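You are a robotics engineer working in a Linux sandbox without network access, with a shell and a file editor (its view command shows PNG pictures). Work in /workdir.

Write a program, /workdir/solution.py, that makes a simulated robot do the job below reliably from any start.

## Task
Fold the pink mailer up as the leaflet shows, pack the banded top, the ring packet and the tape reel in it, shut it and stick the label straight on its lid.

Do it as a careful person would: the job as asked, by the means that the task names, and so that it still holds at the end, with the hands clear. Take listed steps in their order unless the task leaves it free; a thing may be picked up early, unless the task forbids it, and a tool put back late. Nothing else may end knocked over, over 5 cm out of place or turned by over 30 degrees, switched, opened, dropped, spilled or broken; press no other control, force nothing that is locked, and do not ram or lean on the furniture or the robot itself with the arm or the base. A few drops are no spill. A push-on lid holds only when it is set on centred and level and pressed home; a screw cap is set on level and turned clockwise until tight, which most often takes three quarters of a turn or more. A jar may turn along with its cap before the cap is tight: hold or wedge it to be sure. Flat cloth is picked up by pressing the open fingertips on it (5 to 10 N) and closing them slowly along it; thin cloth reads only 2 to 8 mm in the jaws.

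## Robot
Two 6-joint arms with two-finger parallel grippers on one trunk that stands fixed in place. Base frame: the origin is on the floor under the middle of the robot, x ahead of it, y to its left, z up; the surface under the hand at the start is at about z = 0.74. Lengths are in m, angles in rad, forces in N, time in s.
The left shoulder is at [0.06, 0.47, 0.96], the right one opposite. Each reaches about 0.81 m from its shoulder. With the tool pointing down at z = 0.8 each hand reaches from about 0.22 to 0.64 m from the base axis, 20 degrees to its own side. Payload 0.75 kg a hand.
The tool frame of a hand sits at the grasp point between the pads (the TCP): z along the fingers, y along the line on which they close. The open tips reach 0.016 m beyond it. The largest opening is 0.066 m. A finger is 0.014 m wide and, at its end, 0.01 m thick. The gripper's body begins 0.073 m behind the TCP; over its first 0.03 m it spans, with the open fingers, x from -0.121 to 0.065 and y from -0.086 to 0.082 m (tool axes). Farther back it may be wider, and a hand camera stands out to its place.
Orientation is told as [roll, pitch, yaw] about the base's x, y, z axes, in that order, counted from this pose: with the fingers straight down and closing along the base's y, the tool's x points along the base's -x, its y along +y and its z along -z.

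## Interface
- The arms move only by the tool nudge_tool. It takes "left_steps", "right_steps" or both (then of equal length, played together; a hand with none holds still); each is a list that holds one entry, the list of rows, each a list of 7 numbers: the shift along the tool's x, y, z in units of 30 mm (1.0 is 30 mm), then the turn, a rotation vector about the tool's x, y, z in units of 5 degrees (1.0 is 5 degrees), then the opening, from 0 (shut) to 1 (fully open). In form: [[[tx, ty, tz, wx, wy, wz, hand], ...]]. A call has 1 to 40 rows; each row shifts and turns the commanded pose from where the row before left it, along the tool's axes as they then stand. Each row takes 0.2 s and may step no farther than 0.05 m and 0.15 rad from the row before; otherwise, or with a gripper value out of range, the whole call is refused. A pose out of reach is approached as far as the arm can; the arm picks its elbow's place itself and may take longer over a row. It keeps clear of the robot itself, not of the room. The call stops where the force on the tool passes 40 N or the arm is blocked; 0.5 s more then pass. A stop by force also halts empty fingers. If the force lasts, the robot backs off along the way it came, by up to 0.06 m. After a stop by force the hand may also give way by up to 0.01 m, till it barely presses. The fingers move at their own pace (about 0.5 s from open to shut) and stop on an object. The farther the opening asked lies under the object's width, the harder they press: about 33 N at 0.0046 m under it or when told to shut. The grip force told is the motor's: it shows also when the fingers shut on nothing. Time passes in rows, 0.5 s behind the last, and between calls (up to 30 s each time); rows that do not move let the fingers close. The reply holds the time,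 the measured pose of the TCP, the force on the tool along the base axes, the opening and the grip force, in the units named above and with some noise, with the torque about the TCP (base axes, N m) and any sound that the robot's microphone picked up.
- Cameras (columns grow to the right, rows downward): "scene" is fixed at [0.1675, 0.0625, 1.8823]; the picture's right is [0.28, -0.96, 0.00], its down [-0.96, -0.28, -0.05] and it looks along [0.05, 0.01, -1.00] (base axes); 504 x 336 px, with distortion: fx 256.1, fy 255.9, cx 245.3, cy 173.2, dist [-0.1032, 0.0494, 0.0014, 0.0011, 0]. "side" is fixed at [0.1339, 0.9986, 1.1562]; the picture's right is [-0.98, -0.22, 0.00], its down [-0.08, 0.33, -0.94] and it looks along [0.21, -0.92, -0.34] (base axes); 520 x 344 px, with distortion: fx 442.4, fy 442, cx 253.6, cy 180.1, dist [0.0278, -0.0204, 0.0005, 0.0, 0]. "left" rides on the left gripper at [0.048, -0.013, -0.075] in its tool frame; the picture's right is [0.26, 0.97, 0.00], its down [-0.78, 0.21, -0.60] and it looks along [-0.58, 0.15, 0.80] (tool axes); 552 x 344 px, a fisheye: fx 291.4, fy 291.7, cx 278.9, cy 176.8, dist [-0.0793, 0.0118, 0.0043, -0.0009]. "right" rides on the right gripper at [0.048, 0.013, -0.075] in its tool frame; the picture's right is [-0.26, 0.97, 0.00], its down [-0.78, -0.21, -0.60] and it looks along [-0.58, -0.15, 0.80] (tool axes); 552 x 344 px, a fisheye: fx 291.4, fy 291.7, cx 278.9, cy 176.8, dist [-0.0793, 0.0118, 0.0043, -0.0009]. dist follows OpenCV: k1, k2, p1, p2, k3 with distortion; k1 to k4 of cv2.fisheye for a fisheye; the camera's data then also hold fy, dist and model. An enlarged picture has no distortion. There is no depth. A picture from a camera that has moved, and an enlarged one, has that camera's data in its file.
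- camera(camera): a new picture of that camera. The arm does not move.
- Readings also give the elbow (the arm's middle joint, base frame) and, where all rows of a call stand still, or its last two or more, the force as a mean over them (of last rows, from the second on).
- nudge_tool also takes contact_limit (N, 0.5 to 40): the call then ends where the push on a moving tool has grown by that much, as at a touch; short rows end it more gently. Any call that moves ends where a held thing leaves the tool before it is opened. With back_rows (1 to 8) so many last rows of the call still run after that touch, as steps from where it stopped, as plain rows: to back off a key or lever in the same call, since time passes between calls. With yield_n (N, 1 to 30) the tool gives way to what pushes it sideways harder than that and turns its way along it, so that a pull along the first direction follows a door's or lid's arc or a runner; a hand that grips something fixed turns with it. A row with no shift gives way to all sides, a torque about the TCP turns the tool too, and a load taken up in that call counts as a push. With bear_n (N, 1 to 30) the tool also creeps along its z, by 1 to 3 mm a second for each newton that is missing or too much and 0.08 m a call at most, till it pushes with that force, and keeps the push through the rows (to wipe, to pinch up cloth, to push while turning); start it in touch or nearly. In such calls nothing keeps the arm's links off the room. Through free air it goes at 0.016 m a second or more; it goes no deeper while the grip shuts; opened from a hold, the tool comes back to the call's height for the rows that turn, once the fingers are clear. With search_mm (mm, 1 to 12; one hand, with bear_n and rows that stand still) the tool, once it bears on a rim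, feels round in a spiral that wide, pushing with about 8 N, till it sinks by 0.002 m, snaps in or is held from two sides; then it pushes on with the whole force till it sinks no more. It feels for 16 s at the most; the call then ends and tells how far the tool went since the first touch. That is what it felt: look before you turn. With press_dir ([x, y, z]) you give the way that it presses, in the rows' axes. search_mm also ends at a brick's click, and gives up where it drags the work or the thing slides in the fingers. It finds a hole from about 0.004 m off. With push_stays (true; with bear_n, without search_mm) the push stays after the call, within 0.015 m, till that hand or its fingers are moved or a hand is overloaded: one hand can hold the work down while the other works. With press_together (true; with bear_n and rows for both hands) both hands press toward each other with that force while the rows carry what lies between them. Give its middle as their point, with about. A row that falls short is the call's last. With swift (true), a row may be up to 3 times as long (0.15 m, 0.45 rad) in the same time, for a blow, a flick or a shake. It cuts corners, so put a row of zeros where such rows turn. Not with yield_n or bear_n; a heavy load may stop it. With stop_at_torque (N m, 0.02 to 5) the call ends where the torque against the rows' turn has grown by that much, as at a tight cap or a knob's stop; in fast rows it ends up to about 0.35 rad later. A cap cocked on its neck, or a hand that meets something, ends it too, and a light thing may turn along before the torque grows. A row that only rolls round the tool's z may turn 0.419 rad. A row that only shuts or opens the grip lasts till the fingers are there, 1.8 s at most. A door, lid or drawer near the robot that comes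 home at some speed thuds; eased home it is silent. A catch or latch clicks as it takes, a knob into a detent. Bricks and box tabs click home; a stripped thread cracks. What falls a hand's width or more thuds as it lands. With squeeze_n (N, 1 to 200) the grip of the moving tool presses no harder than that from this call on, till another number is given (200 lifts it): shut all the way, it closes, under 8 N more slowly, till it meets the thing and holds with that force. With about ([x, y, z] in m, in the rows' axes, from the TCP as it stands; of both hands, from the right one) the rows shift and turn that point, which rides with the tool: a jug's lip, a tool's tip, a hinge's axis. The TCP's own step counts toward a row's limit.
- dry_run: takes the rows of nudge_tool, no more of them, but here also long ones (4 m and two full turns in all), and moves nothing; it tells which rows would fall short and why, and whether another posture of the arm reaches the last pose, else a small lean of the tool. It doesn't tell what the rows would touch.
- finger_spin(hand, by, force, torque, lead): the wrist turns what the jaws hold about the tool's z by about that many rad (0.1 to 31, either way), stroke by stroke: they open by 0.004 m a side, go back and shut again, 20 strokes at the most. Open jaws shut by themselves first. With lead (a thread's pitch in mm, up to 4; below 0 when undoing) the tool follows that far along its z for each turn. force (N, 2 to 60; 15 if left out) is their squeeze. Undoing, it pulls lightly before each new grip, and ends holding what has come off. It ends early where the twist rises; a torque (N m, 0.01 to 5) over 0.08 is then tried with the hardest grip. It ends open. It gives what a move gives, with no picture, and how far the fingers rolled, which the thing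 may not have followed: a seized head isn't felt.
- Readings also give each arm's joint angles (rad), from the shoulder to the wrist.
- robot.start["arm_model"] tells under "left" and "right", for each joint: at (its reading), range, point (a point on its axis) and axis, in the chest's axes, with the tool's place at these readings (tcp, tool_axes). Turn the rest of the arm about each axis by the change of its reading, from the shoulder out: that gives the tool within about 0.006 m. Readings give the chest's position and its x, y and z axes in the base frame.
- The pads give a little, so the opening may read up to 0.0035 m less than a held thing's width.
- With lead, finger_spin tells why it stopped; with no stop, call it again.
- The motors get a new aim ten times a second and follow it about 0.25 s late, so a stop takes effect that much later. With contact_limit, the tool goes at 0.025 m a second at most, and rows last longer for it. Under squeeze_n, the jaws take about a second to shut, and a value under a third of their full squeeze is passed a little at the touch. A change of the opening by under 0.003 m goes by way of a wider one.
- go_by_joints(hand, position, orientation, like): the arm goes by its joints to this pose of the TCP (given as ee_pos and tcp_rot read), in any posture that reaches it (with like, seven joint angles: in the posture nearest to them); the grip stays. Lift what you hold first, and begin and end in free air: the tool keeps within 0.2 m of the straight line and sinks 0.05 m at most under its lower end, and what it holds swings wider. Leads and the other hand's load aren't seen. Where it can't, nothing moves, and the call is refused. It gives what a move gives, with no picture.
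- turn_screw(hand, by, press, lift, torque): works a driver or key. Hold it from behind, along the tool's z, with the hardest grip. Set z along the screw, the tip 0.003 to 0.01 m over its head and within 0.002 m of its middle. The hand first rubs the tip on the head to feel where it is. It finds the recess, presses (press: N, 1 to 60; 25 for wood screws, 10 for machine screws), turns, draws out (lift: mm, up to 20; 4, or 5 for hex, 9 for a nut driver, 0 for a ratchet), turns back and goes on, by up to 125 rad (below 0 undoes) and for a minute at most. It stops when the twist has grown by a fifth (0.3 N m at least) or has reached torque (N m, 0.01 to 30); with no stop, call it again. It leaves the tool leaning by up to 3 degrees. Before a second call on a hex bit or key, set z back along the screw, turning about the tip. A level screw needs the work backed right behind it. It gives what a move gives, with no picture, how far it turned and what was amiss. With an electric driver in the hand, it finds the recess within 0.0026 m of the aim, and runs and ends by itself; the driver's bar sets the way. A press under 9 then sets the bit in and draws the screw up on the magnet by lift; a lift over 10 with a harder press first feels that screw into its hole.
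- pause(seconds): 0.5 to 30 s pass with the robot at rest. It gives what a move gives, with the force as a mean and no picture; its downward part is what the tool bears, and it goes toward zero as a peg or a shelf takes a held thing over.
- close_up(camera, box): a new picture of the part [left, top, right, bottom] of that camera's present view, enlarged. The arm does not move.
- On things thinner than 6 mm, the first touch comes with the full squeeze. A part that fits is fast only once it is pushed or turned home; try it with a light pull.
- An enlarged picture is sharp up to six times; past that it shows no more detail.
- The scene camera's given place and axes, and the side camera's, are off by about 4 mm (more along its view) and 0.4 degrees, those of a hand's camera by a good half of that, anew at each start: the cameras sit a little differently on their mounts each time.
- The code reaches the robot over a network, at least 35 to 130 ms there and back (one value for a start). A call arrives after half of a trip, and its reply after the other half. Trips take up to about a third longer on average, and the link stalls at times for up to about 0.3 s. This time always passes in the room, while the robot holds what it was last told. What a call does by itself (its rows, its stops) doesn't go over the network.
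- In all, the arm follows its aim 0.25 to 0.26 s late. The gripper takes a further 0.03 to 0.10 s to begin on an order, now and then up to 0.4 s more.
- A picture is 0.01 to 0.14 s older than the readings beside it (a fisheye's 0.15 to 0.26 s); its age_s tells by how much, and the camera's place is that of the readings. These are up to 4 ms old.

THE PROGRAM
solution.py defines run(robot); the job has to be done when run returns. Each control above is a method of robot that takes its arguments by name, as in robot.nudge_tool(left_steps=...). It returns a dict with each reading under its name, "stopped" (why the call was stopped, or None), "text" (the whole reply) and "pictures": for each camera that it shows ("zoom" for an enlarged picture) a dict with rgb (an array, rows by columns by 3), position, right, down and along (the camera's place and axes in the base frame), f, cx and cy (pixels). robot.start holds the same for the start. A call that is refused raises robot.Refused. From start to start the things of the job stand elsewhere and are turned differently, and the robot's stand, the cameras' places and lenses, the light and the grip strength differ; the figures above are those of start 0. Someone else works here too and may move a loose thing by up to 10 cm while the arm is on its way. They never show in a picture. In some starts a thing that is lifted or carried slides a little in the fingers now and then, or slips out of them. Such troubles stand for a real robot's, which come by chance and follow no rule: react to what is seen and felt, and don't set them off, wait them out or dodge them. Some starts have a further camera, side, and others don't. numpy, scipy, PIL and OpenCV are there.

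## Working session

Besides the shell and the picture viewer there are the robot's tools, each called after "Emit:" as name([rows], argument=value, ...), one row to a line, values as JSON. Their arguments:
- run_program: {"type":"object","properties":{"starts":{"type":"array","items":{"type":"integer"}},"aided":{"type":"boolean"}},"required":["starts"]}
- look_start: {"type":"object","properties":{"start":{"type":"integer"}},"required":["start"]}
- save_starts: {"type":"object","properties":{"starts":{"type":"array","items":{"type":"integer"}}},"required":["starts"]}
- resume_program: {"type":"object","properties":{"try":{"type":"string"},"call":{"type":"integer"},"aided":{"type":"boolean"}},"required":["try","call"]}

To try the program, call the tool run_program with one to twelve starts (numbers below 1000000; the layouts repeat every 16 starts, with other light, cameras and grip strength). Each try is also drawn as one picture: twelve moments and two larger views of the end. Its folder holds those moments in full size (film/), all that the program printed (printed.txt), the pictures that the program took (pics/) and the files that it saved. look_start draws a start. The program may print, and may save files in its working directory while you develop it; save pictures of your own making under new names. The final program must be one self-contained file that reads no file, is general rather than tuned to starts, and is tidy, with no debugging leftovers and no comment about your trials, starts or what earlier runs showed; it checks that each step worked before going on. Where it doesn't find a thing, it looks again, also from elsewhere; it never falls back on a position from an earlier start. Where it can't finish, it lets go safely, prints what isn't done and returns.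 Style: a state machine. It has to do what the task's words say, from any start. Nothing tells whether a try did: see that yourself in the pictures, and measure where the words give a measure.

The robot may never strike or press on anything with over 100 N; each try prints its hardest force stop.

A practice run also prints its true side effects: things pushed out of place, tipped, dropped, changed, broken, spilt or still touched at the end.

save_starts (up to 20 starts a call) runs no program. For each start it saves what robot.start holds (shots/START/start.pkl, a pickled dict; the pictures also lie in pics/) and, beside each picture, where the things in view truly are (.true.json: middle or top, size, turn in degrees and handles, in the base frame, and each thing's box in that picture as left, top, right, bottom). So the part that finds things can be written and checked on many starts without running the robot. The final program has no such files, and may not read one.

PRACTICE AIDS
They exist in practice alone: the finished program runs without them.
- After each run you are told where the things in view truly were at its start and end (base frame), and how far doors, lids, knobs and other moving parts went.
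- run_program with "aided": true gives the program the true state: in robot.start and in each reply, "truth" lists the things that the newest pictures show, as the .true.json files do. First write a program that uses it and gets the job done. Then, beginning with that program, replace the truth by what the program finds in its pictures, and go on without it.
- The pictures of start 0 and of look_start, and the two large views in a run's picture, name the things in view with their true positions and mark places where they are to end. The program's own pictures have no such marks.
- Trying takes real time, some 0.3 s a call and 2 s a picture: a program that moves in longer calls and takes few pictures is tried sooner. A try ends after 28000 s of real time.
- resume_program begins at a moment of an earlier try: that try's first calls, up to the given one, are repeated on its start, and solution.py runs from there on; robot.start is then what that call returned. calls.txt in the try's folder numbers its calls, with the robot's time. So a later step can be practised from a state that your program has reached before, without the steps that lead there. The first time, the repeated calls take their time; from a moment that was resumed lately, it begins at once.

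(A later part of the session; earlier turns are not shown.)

View /workdir/runs/116_start155/film.png

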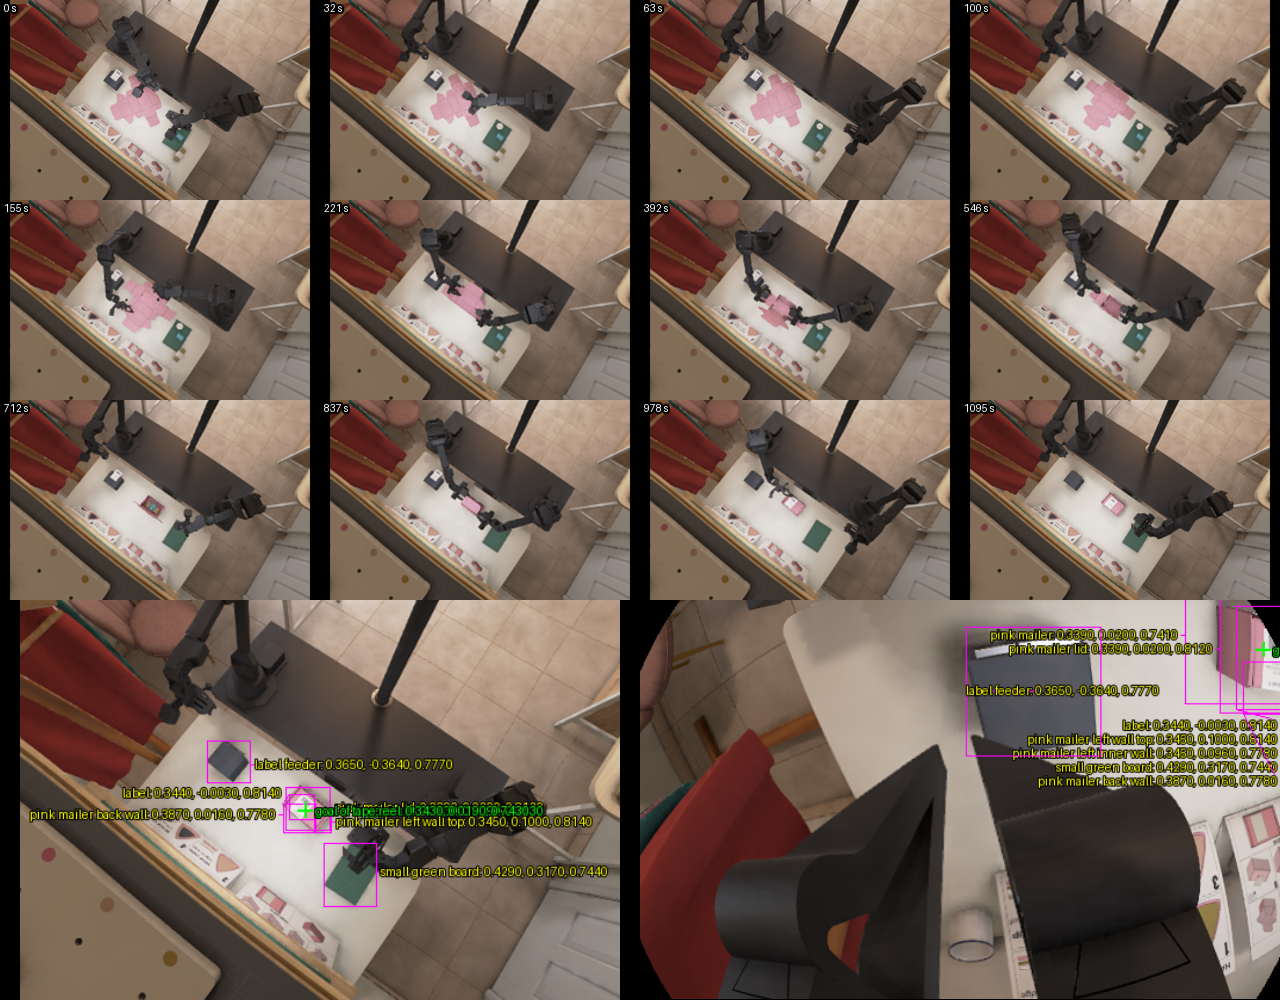

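```bash
cd /workdir; cat src/d_job.py
```

```text
# ---------------------------------------------------------------- the state machine

TRIES = 4
FOLDING_X, ERECTING_X, STATION_X, STATION_Y = 0.415, 0.385, 0.355, 0.03
# While one hand works on a side wall, the other holds the flat flap or the finished wall opposite.
OPPOSITE = {"left": "flap", "right": "side"}
# After trouble a state is entered again, except for these, which start over from an earlier one.
START_OVER = {("lift_walls",): ("square_up",), ("shut",): ("crease_lid",), ("press_home",): ("shut",),
              **{("roll_side", h): ("erect_walls", h, OPPOSITE[h], 84, ("roll_side", h)) for h in HANDS}}
WALLS = {"back": (55, 100), "front": (55, 100)}
OPEN_LID = {"lid": (-6, 75), "tuck": (0, 80)}
ANY_LID = {"lid": (-6, 102), "tuck": (0, 115)}


class Job(Work):
    """Each state does one step, checks it, and gives the state that follows, with that state's arguments."""

    def __init__(self, robot):
        super().__init__(robot)
        self.goals = dict.fromkeys(["fold the mailer up", *("pack the " + name for name in GOODS), "shut the lid",
                                    "stick the label on", "get the label straight"], False)
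        self.least_x = self.feeder = self.line = None

    def run(self):
        state, troubles = ("survey",), Counter()
        while state:
            try:
                state = self.enter(*state)
            except (Trouble, ValueError) as trouble:
                self.let_go()
                troubles[state] += 1
                if troubles[state] == TRIES:
                    print("Stopped: %s." % trouble)
                    break
                state = START_OVER.get(state, state)
        undone = [goal for goal, reached in self.goals.items() if not reached]
        print("Not done: %s." % "; ".join(undone) if undone else "The mailer is packed, shut and labelled.")

    def enter(self, name, *arguments):
        return getattr(self, name)(*arguments)

    # -- getting ready

    def survey(self):
        """Find the blank, and use it as the target by which arms and cameras are calibrated."""
        self.hands_off()
        self.limber()
        self.place, above = self.search_blank()
        views = [found for hand in HANDS for found in self.blank_views(hand)]
        again = self.search_blank()[0]
        require(np.abs((again.x - self.place.x) / [0.003, 0.003, 0.02]).max() < 1, "the blank has moved")
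        self.place = calibrate_arms(self.body, self.place, views)
        calibrate_scene(self.body, self.place, above)
        return ("make_room",)

    def make_room(self):
        """Choose the line on which the blank fits between the feeder and the board, and clear goods off it."""
        label = self.search_label()
        self.feeder = label.at(corners((-60, -20), (60, 100), 0))[:, 1].max()
        self.least_x = max(0.30, label.x[0] - 0.01)
        self.park("right")
        for _ in range(len(GOODS) + 1):
            view, low, high = next(self.table_views())
            plan = Plan(view, low, high, TABLE + BOARD, 0.003)
            self.line = np.clip(board_edge(plan) - 0.275, self.feeder + 0.25, max(0, self.feeder + 0.28))
            spots = {name: find_good(view, name, low, high, TABLE + 0.014) for name in GOODS}
            spots = {name: spot for name, spot in spots.items() if spot is not None}
            near = [name for name, spot in spots.items() if footprint(name, spot)[:, 1].min() < self.line + 0.268]
            if not near:
                return ("square_up",)
            self.move_aside(near[0], spots, plan, self.line + 0.29)
        raise Trouble("the goods could not be moved out of the mailer's way")

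    def square_up(self):
        """Lay the blank square to the robot, with its lid beyond the feeder."""
        self.hands_off()
        goal = Place(self.least_x, self.line, 0)
        for _ in range(6):
            self.look()
            if self.folds.get("back", 0) > 15:
                return ("fold_back",)
            if np.abs((goal.x - self.place.x) / [0.008, 0.012, 0.05]).max() < 1:
                return ("lift_walls",)
            self.shove(goal)
        raise Trouble("the mailer could not be squared up")

    # -- folding

    def lift_walls(self):
        """Get both long walls off the table."""
        self.hold("right", "floor")
        if self.folds.get("back", 0) <= 15:
            self.pinch_flap("left")
            self.unpin()
            self.loose = {"back": (0, 100)}
            self.tip_blank()
            self.break_creases()
            self.park("right")
            self.unpin()
            self.pin("left", "flap")
            self.look()
        require(self.folds["back"] > 15, "the back wall did not rise")
        return ("fold_back",)

    def fold_back(self):
        """Fold the back wall far over, so that it springs back no farther than upright."""
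        self.hold("left", "flap")
        for least in (81, 78, 70):
            self.drag(Place(max(0.37, self.least_x), self.line, 0))
            self.overfold_back(150)
            self.hold("left", "flap")
            if self.folds["back"] > least:
                return ("fold_front",)
        raise Trouble("the back wall does not stand")

    def fold_front(self):
        self.hold("left", "flap")
        self.drag(Place(FOLDING_X, self.line, 0))
        self.overfold_front(150)
        self.loose["front"] = (0, 100)
        self.hold("left", "flap")
        require(self.folds["front"] > 60, "the front wall does not stand")
        self.loose = dict(WALLS)
        return "fold_ears", "right"

    def fold_ears(self, hand):
        self.hold(other(hand), "flap")
        self.drag(Place(FOLDING_X, self.line, 0))
        for wall in WALLS:
            self.push_ear(hand, wall)
        self.spread_ears(hand)
        return ("fold_ears", "left") if hand == "right" else ("erect_walls", "left", "flap", 84, ("raise_side", "left"))

    def erect_walls(self, hand, spot, upright, then):
        """Bring both long walls to an angle, or as near to it as they will stay."""
        self.hold(other(hand), spot)
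        if spot == "flap":
            self.drag(Place(ERECTING_X, self.line, 0))
        self.loose.pop("front", None)
        for slack in (0, 2, 10):
            self.look_aside(hand, WALLS)
            leaning = [wall for wall in WALLS if self.folds[wall] < upright - slack]
            if not leaning:
                return then
            for wall in leaning:
                self.erect(hand, wall)
        raise Trouble("the long walls do not stay upright")

    def raise_side(self, hand):
        outer = hand + " outer"
        self.hold(other(hand), OPPOSITE[hand])
        self.loose[outer] = (0, 70)
        if self.folds.get(outer, 0) < 30:
            self.pinch_flap(hand)
            self.stand_flap(hand)
            self.hold(other(hand), OPPOSITE[hand])
        require(self.folds[outer] > 30, "the %s side wall did not rise" % hand)
        return "erect_walls", hand, OPPOSITE[hand], 83, ("roll_side", hand)

    def roll_side(self, hand):
        """Roll a side wall over the ears till its tab clicks."""
        clicks, outer = self.body.clicks, hand + " outer"
        self.loose[outer] = (15, 92)
        self.roll_flap(hand)
        require(self.body.clicks > clicks, "the tab of the %s side wall did not click" % hand)
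        del self.loose[outer]
        self.folds.update({outer: 90, hand + " top": 82, hand + " inner": 98})
        if hand == "left":
            return "shift", max(STATION_Y, self.feeder + 0.315), ("raise_side", "right")
        y = max(STATION_Y, self.feeder + 0.27)
        return "shift", y, ("erect_walls", "right", "side", 79, ("shift", y, ("pack", 0)))

    def shift(self, y, then):
        """Bring the mailer to where the hands have room beside it."""
        goal = Place(STATION_X, y, 0)
        for _ in range(3):
            self.hands_off()
            self.look()
            if np.abs((goal.x - self.place.x) / [0.015, 0.018, 0.1]).max() < 1:
                return then
            self.carry("left", goal)
        raise Trouble("the mailer did not slide along")

    # -- packing

    def pack(self, index):
        self.goals["fold the mailer up"] = True
        name = list(GOODS)[index]
        self.hands_off()
        self.look()
        spot = self.search_good(name)
        if (np.abs(self.place.local(vec(*spot[:2], TABLE))[:2]) > (70, 45)).any():
            self.lay_in(name, spot)
        self.goals["pack the " + name] = True
        return ("pack", index + 1) if index + 1 < len(GOODS) else ("fold_tuck",)

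    # -- shutting

    def fold_tuck(self):
        self.hold("left", "side")
        self.look_aside("right", {**WALLS, **OPEN_LID})
        self.roll_tuck("right")
        self.look_aside("right", {**WALLS, **OPEN_LID})
        require(self.folds["tuck"] > 35, "the tuck flap is not folded")
        return self.next_wing()

    def next_wing(self):
        for hand in ("right", "left"):
            if self.folds.get(hand + " wing", 0) < 70:
                return "fold_wing", hand
        return ("crease_lid",)

    def fold_wing(self, hand):
        """Fold a wing of the lid in, and check it from the other side, where it shows against the table."""
        wing = hand + " wing"
        self.hold(other(hand), "side")
        self.look_aside(hand, {**WALLS, **OPEN_LID})
        self.pinch_wing(hand)
        self.hands_off()
        self.look()
        self.folds[wing] = 0
        self.look_aside(other(hand), {wing: (0, 100), **WALLS, **OPEN_LID})
        require(self.folds[wing] >= 70, "the %s wing of the lid is not folded" % hand)
        return self.next_wing()

    def look_at_lid(self):
        self.hands_off()
        self.look(ANY_LID, 0.4)
        self.look_aside("left", {**WALLS, **ANY_LID})

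    def crease_lid(self):
        """Bend the lid's crease once, so that the lid follows a light touch afterwards."""
        self.hands_off()
        self.look()
        self.look_aside("left", {**WALLS, **ANY_LID})
        if self.lid_gap() > 70:
            self.park("left")
            self.bend_lid("left")
        return ("shut",)

    def shut(self, upright=76):
        self.look_at_lid()
        if not self.tucked():
            require(self.lid_gap() < 75, "the lid's crease is not bent")
            if self.folds["front"] < upright:
                return "erect_walls", "left", "side", 79, ("shut", 0)
            self.park("left")
            self.tuck_in("left")
        return ("press_home",)

    def tucked(self):
        return self.lid_gap() < 20 or self.lid_gap() < 44 and self.folds["tuck"] > 85

    def press_home(self):
        """See that the lid is right down, and press it if it is not."""
        self.goals["shut the lid"] = False
        self.look_at_lid()
        require(self.tucked(), "the tuck flap is not behind the front wall")
        for _ in range(2):
            if self.lid_gap() > 7:
                self.press_lid("left")
                self.look_at_lid()
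        self.goals["shut the lid"] = self.lid_gap() < 12
        return None if self.goals["stick the label on"] else ("stick_label",)

    # -- the label

    def stick_label(self):
        self.hands_off()
        self.look()
        self.peel(self.search_label())
        self.lay_label()
        return ("smooth_label",)

    def smooth_label(self):
        self.hands_off()
        self.look(least=0.3)
        goal = self.label_goal()
        self.dab(goal + [*self.see_label(goal, vec(0, 0))[:2], 0])
        self.hands_off()
        self.look(least=0.3)
        askew = abs(self.see_label(self.label_goal(), vec(0, 0))[2])
        self.goals.update({"stick the label on": True, "get the label straight": askew < np.radians(6)})
        return ("press_home",)


def run(robot):
    Job(robot).run()
```

```bash
cd /workdir; ls runs/116_start155/pics | tail -50 | grep png | tr '\n' ' '; python - <<'E'
from PIL import Image
import glob
fs=sorted(glob.glob('runs/116_start155/pics/*_zoom.png'))[-12:]
W=Image.new('RGB',(1600,900))
from PIL import ImageDraw
for i,f in enumerate(fs):
    im=Image.open(f).convert('RGB'); im.thumbnail((400,300)); W.paste(im,((i%4)*400,(i//4)*300)); ImageDraw.Draw(W).text(((i%4)*400+3,(i//4)*300+3),f.split('/')[-1],fill='yellow')
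W.save('v/a.png')
E
grep -n "def lid_gap" -A14 src/*.py; grep -n "def look_aside" -A48 src/*.py; grep -n "def look(" -A40 src/*.py;  grep -n "def press_lid" -A20 src/*.py
```

```text
430_zoom.png 433_left.png 443_zoom.png 446_right.png 448_zoom.png 451_left.png 473_zoom.png 476_left.png 503_zoom.png 506_left.png 508_zoom.png 510_zoom.png 513_right.png 522_zoom.png 528_zoom.png 538_zoom.png 539_zoom.png 548_zoom.png 549_zoom.png 550_zoom.png 553_left.png 561_zoom.png 564_left.png 572_zoom.png 576_left.png src/c_work.py:713:    def lid_gap(self):
src/c_work.py-714-        return 180 - self.folds["back"] - self.folds["lid"]
src/c_work.py-715-
src/c_work.py-716-    def press_lid(self, hand):
src/c_work.py-717-        """Press the lid home near its front edge."""
src/c_work.py-718-        def at(gap, rise=0):
src/c_work.py-719-            return dict(p=against(R, {"back": 89, "lid": 91 - gap}, ["lid"], (0, 196)) + rise * EZ, R=R, grip=0, speed=0.04)
src/c_work.py-720-
src/c_work.py-721-        R, gap = tool(-30, 15), max(self.lid_gap(), 5)
src/c_work.py-722-        self.fly(hand, at(gap)["p"] + [20, 0, 70], R)
src/c_work.py-723-        self.go(hand, at(gap, 14), free=True)
src/c_work.py-724-        self.body.settle(hand)
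src/c_work.py-725-        self.go(hand, *map(at, np.linspace(gap, 0, 5)), dict(force=-8 * EZ), dict(rows=35))
src/c_work.py-726-        self.go(hand, dict(force=0 * EZ), dict(p=at(0)["p"] + [20, 0, 70], speed=0.06), free=True)
src/c_work.py-727-        self.folds.update(lid=180 - self.folds["back"], tuck=88)
src/c_work.py:163:    def look_aside(self, hand, spans):
src/c_work.py-164-        """Measure folds from the side with a hand's camera."""
src/c_work.py-165-        self.fly(hand, vec(182, 0, 238), tool(0, 35))
src/c_work.py-166-        self.go(hand, dict(grip=1, rows=3))
src/c_work.py-167-        place, folds, fit = measure_mailer(self.body.picture(hand), self.place, self.folds, spans)
src/c_work.py-168-        require(fit > 0.3, "the mailer does not look as it should from the side")
src/c_work.py-169-        self.believe(Place(place.x[0], *self.place.x[1:]), folds)
src/c_work.py-170-
src/c_work.py-171-    # -- holding the mailer down and moving it
src/c_work.py-172-
src/c_work.py-173-    def pin(self, hand, spot):
src/c_work.py-174-        """Stand the fingertips on the card and press."""
src/c_work.py-175-        p, R, grip, aside = HOLDS[spot]
src/c_work.py-176-        self.fly(hand, p + [aside, 0, 90], R)
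src/c_work.py-177-        self.go(hand, dict(p=p + [aside, 0, 25], R=R, grip=grip), dict(p=p + 10 * EZ), free=True)
src/c_work.py-178-        self.body.settle(hand)
src/c_work.py-179-        self.go(hand, dict(p=p, speed=0.02), dict(force=-14 * EZ))
src/c_work.py-180-        self.anchor = Anchor(self.arms[hand], spot, self.place)
src/c_work.py-181-        if abs(self.miss(hand)[2]) > 2:
src/c_work.py-182-            self.bear(self.anchor)
src/c_work.py-183-
src/c_work.py-184-    def bear(self, *anchors):
src/c_work.py-185-        """Press with the full force from where the fingertips truly stand."""
src/c_work.py-186-        poses = {a.hand: a.arm.pose() for a in anchors}
src/c_work.py-187-        self.body.move({h: [Way(p + 3 * MM * EZ, R, force=-14 * EZ), Way(p)] for h, (p, R) in poses.items()})
src/c_work.py-188-
src/c_work.py-189-    def unpin(self):
src/c_work.py-190-        anchor, self.anchor = self.anchor, None
src/c_work.py-191-        self.place = anchor.place_now()
src/c_work.py-192-        self.body.move({anchor.hand: [Way(*anchor.pose_for(self.place), force=0 * EZ)]})
src/c_work.py-193-        p, aside = self.tip(anchor.hand), HOLDS[anchor.spot][3]
src/c_work.py-194-        self.go(anchor.hand, dict(p=p + [aside / 2, 0, 25], speed=0.04), dict(p=p + [aside, 0, 90]), free=True)
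src/c_work.py-195-
src/c_work.py-196-    def hands_off(self):
src/c_work.py-197-        if self.anchor:
src/c_work.py-198-            self.park(other(self.anchor.hand))
src/c_work.py-199-            self.unpin()
src/c_work.py-200-        for hand in HANDS:
src/c_work.py-201-            self.park(hand)
src/c_work.py-202-
src/c_work.py-203-    def holds(self, hand, spot):
src/c_work.py-204-        """Whether a hand still presses on this spot."""
src/c_work.py-205-        return (self.anchor and (self.anchor.hand, self.anchor.spot) == (hand, spot) and self.arms[hand].load[2] > 12
src/c_work.py-206-                and np.linalg.norm((self.tip(hand) - HOLDS[spot][0])[:2]) < 25)
src/c_work.py-207-
src/c_work.py-208-    def hold(self, hand, spot):
src/c_work.py-209-        """Have one hand press the mailer down and the other one out of the way, and look."""
src/c_work.py-210-        if self.holds(hand, spot):
src/c_work.py-211-            self.park(other(hand))
src/c_work.py:143:    def look(self, spans=None, least=0.55):
src/c_work.py-144-        """Find the mailer from above, with its loose folds and those in `spans`, each within its span of angles."""
src/c_work.py-145-        spans = {**self.loose, **(spans or {})}
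src/c_work.py-146-
src/c_work.py-147-        def picture(place, margin):
src/c_work.py-148-            poses = self.folds, {**self.folds, **{name: low for name, (low, _) in spans.items()}}
src/c_work.py-149-            return self.body.from_above(np.concatenate([rim_points(place, f, self.body.scene.t) for f in poses]), margin)
src/c_work.py-150-
src/c_work.py-151-        found = measure_mailer(picture(self.place, 0.05), self.place, self.folds, spans)
src/c_work.py-152-        if found[2] < 0.75:
src/c_work.py-153-            rough = find_mailer(picture(self.place, 0.16), self.place, self.folds)
src/c_work.py-154-            found = max(found, measure_mailer(picture(rough, 0.05), rough, self.folds, spans), key=lambda f: f[2])
src/c_work.py-155-        require(found[2] > least, "the mailer does not look as it should")
src/c_work.py-156-        self.believe(*found[:2])
src/c_work.py-157-
src/c_work.py-158-    def believe(self, place, folds):
src/c_work.py-159-        self.place, self.folds = place, folds
src/c_work.py-160-        if self.anchor:
src/c_work.py-161-            self.anchor = Anchor(self.anchor.arm, self.anchor.spot, place)
src/c_work.py-162-
src/c_work.py-163-    def look_aside(self, hand, spans):
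src/c_work.py-164-        """Measure folds from the side with a hand's camera."""
src/c_work.py-165-        self.fly(hand, vec(182, 0, 238), tool(0, 35))
src/c_work.py-166-        self.go(hand, dict(grip=1, rows=3))
src/c_work.py-167-        place, folds, fit = measure_mailer(self.body.picture(hand), self.place, self.folds, spans)
src/c_work.py-168-        require(fit > 0.3, "the mailer does not look as it should from the side")
src/c_work.py-169-        self.believe(Place(place.x[0], *self.place.x[1:]), folds)
src/c_work.py-170-
src/c_work.py-171-    # -- holding the mailer down and moving it
src/c_work.py-172-
src/c_work.py-173-    def pin(self, hand, spot):
src/c_work.py-174-        """Stand the fingertips on the card and press."""
src/c_work.py-175-        p, R, grip, aside = HOLDS[spot]
src/c_work.py-176-        self.fly(hand, p + [aside, 0, 90], R)
src/c_work.py-177-        self.go(hand, dict(p=p + [aside, 0, 25], R=R, grip=grip), dict(p=p + 10 * EZ), free=True)
src/c_work.py-178-        self.body.settle(hand)
src/c_work.py-179-        self.go(hand, dict(p=p, speed=0.02), dict(force=-14 * EZ))
src/c_work.py-180-        self.anchor = Anchor(self.arms[hand], spot, self.place)
src/c_work.py-181-        if abs(self.miss(hand)[2]) > 2:
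src/c_work.py-182-            self.bear(self.anchor)
src/c_work.py-183-
src/c_work.py:716:    def press_lid(self, hand):
src/c_work.py-717-        """Press the lid home near its front edge."""
src/c_work.py-718-        def at(gap, rise=0):
src/c_work.py-719-            return dict(p=against(R, {"back": 89, "lid": 91 - gap}, ["lid"], (0, 196)) + rise * EZ, R=R, grip=0, speed=0.04)
src/c_work.py-720-
src/c_work.py-721-        R, gap = tool(-30, 15), max(self.lid_gap(), 5)
src/c_work.py-722-        self.fly(hand, at(gap)["p"] + [20, 0, 70], R)
src/c_work.py-723-        self.go(hand, at(gap, 14), free=True)
src/c_work.py-724-        self.body.settle(hand)
src/c_work.py-725-        self.go(hand, *map(at, np.linspace(gap, 0, 5)), dict(force=-8 * EZ), dict(rows=35))
src/c_work.py-726-        self.go(hand, dict(force=0 * EZ), dict(p=at(0)["p"] + [20, 0, 70], speed=0.06), free=True)
src/c_work.py-727-        self.folds.update(lid=180 - self.folds["back"], tuck=88)
src/c_work.py-728-
src/c_work.py-729-    # -- the label
src/c_work.py-730-
src/c_work.py-731-    def search_label(self):
src/c_work.py-732-        """Look for the label on its feeder, first with the right arm out of the way, then with that hand's camera."""
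src/c_work.py-733-        self.body.jump("right", vec(0.16, -0.62, 1.05), rot_z(-0.9) @ DOWN)
src/c_work.py-734-        for low, high in (((0.19, -0.62), (0.52, -0.15)), ((0.17, -0.8), (0.66, 0.1))):
src/c_work.py-735-            label = find_label(self.body.from_above(corners(low, high, FEEDER_TOP), 0), low, high)
src/c_work.py-736-            if label:
```

View /workdir/v/a.png

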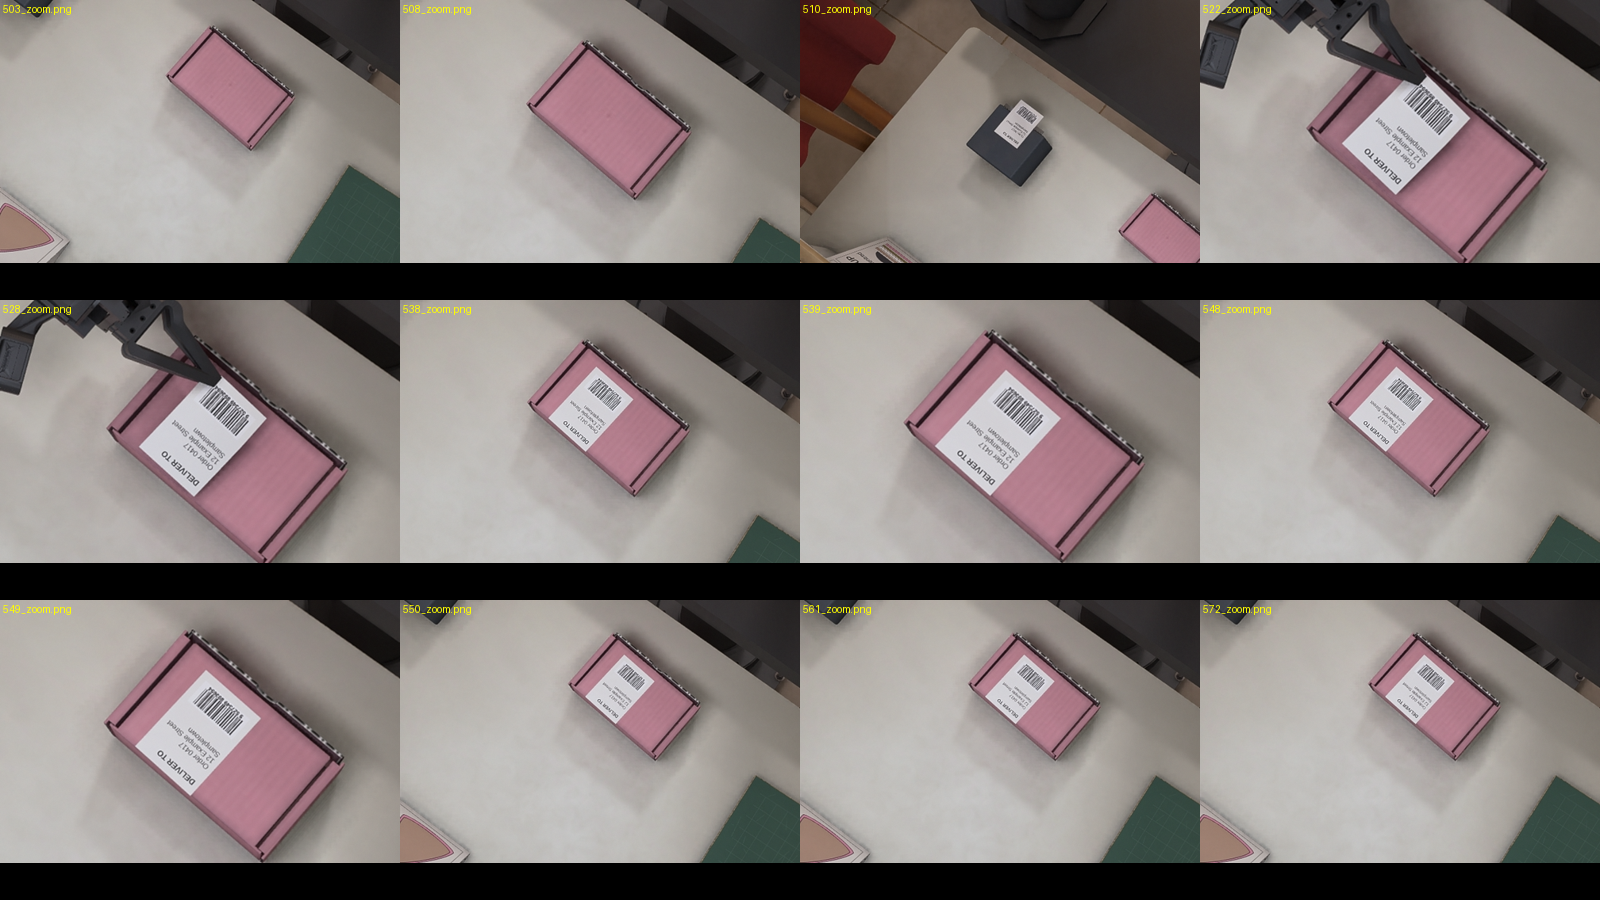

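```bash
cd /workdir; python - <<'E'
from PIL import Image, ImageDraw
W=Image.new('RGB',(1656,688))
for i,f in enumerate(['116_start155/pics/506_left','116_start155/pics/553_left','116_start155/pics/564_left','116_start155/pics/576_left']):
    im=Image.open('runs/'+f+'.png').convert('RGB'); W.paste(im,((i%3)*552,(i//3)*344)); ImageDraw.Draw(W).text(((i%3)*552+3,(i//3)*344+3),f,fill='yellow')
import glob
for k,s in enumerate((156,163)):
    f=sorted(glob.glob(f'runs/116_start{s}/pics/*_left.png'))[-1]; i=4+k
    im=Image.open(f).convert('RGB'); W.paste(im,((i%3)*552,(i//3)*344)); ImageDraw.Draw(W).text(((i%3)*552+3,(i//3)*344+3),f,fill='yellow')
W.save('v/a.png')
E
grep -n "^def measure_mailer" -A75 src/a_base.py; sed -n 729,860p src/c_work.py
```

```text
476:def measure_mailer(view, place, folds, spans):
477-    """The mailer's place near a given one, its folds with those in `spans` measured where they show, and how well it fits."""
478-    fitted = dict(folds)
479-    trust = 350 * (view.data["f"] * MM / np.linalg.norm(view.t - place.origin)) ** 2
480-    for reaches in ((20, 10, 5), (6, 4, 3)):
481-        for name, (low, high) in spans.items():
482-            believed = np.clip(fitted.get(name, 0), low, high)
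483-            fitted[name] = max([believed, *np.arange(low, high + 1, 3)],
484-                               key=lambda a: likeness(view, place, {**fitted, name: a}) + trust * (a == believed))
485-        place, fitted, doubt = fit_mailer(view, place, fitted, spans, reaches)
486-    return place, {**folds, **{name: fitted[name] for name in spans if doubt[name] < 5}}, agreement(view, place, fitted)
    # -- the label

    def search_label(self):
        """Look for the label on its feeder, first with the right arm out of the way, then with that hand's camera."""
        self.body.jump("right", vec(0.16, -0.62, 1.05), rot_z(-0.9) @ DOWN)
        for low, high in (((0.19, -0.62), (0.52, -0.15)), ((0.17, -0.8), (0.66, 0.1))):
            label = find_label(self.body.from_above(corners(low, high, FEEDER_TOP), 0), low, high)
            if label:
                return label
        for y in (-0.5, -0.3):
            label = find_label(self.overlook("right", 0.35, y), (0.19, y - 0.16), (0.55, y + 0.16))
            if label:
                return label
        raise Trouble("the label was not found")

    def peel(self, label):
        """Look at the label with the hand's camera, pinch the corner that overhangs the feeder, and lift it off."""
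        over = self.way("right", vec(20, -45, 160), tool(0, 20, 90), place=label)
        self.body.jump("right", over.p, over.R)
        self.go("right", dict(grip=1, rows=3))
        seen = find_label(self.body.picture("right"), label.x[:2] - 0.09, label.x[:2] + 0.09, MM,
                          np.degrees(label.x[2]) + vec(-6, 0, 6))
        require(seen, "the label is not where it was")
        p, slants = vec(*LABEL_PINCH, 75), (tool(0, 60, 90), tool(0, 56, 99), tool(6, 54, 100), tool(10, 48, 100))
        entry = self.way("right", p + [52, -8, 50], slants[1], place=seen)
        self.body.jump("right", entry.p, entry.R, SIDE_ON)
        R = next((R for R in slants if self.body.has_room(
            "right", *[self.way("right", p + aside, R, place=seen) for aside in ((35, -10, 4), (17, -7, 2), (0, -4, 0))])), None)
        require(R is not None, "the label is out of reach")
        self.go("right", dict(p=p + [35, -7, 4], R=R, grip=0.3, place=seen), free=True)
        self.body.settle("right")
        self.go("right", dict(p=p, speed=0.03, place=seen), dict(grip=0, rows=3), dict(rows=3),
                dict(p=p + [0, -2, 45], speed=0.03, place=seen), dict(p=p + [0, 0, 85], place=seen), squeeze_n=200)
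        self.carried["right"] = seen.at(p + 20 * EZ), seen.R @ R, -1

    def label_goal(self):
        return self.point("lid", (20, 169.7), self.folds) + CARD / 2 * EZ

    def see_label(self, centre, slope):
        """How far a label over the lid is from a point, and its turn."""
        view = self.body.from_above(self.place.at(centre + corners((-60, -60), (60, 60), 0)))
        found = fit_label(view, self.place, centre, slope)
        require(found is not None, "the label does not show over the lid")
        return found

    def lay_label(self):
        """Line the held label up over the lid by eye, tack it with the other hand, and let go."""
        goal = vec(*self.label_goal()[:2], 76)
        R, p = tool(0, 75, 90), goal + [LABEL_PINCH[0] - 4, LABEL_PINCH[1], 14]
        self.go("right", dict(p=p + [120, 0, 65], R=R, speed=0.1), dict(p=p + 16 * EZ), free=True)
        for _ in range(4):
            self.body.settle("right", within=MM)
            miss = self.see_label(goal + [1, 0, self.tip("right")[2] - 84], vec(0.38, -0.06)) + [0, 0, LABEL_DROOP]
            back = rot_z(-miss[2])
            p, R = goal + back @ (vec(*self.tip("right")[:2], p[2]) - goal - [miss[0], miss[1], 0]), back @ R
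            if np.abs(miss / [3, 1.2, 0.015]).max() < 1:
                break
            self.go("right", dict(p=p + 16 * EZ, R=R, speed=0.03), free=True)
        self.go("right", dict(p=p, R=R, speed=0.02))
        del self.carried["right"]
        tack = goal * [-1, 1, 1] + [19, 0, 4]
        self.fly("left", tack + [60, 0, 80], tool(0, 30))
        self.go("left", dict(p=tack + 12 * EZ, R=tool(0, 30), grip=0.7), free=True)
        self.body.settle("left")
        self.go("left", dict(p=tack, speed=0.02), dict(force=-6 * EZ), dict(rows=3))
        self.go("right", dict(p=p + 4 * EZ, grip=0.15, rows=3), dict(rows=2), dict(p=p + [30, 0, 4], speed=0.02),
                dict(p=p + [90, 0, 40]), free=True)
        self.go("left", dict(force=0 * EZ), dict(p=tack + [10, 0, 50]), free=True)

    def dab(self, middle):
        """Press the label down all over with the shut fingertips, a little forward so that the back wall stays upright."""
        R, ways = tool(0, 5), []
        for k, u in enumerate((22, 7, -7, -22)):
            for v in vec(-32, -11, 11, 32) * (-1) ** k:
                p = middle * [-1, 1, 1] + [u, v, 0]
                ways += [dict(p=p + 9 * EZ, R=R, grip=0), dict(p=p, speed=0.04), dict(p=p - 2.5 * EY, force=-6 * EZ),
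                         dict(rows=2), dict(p=p + 9 * EZ, force=0 * EZ)]
        self.fly("left", ways[0]["p"] + 60 * EZ, R)
        self.go("left", *ways, dict(p=ways[-1]["p"] + 60 * EZ), free=True)
```

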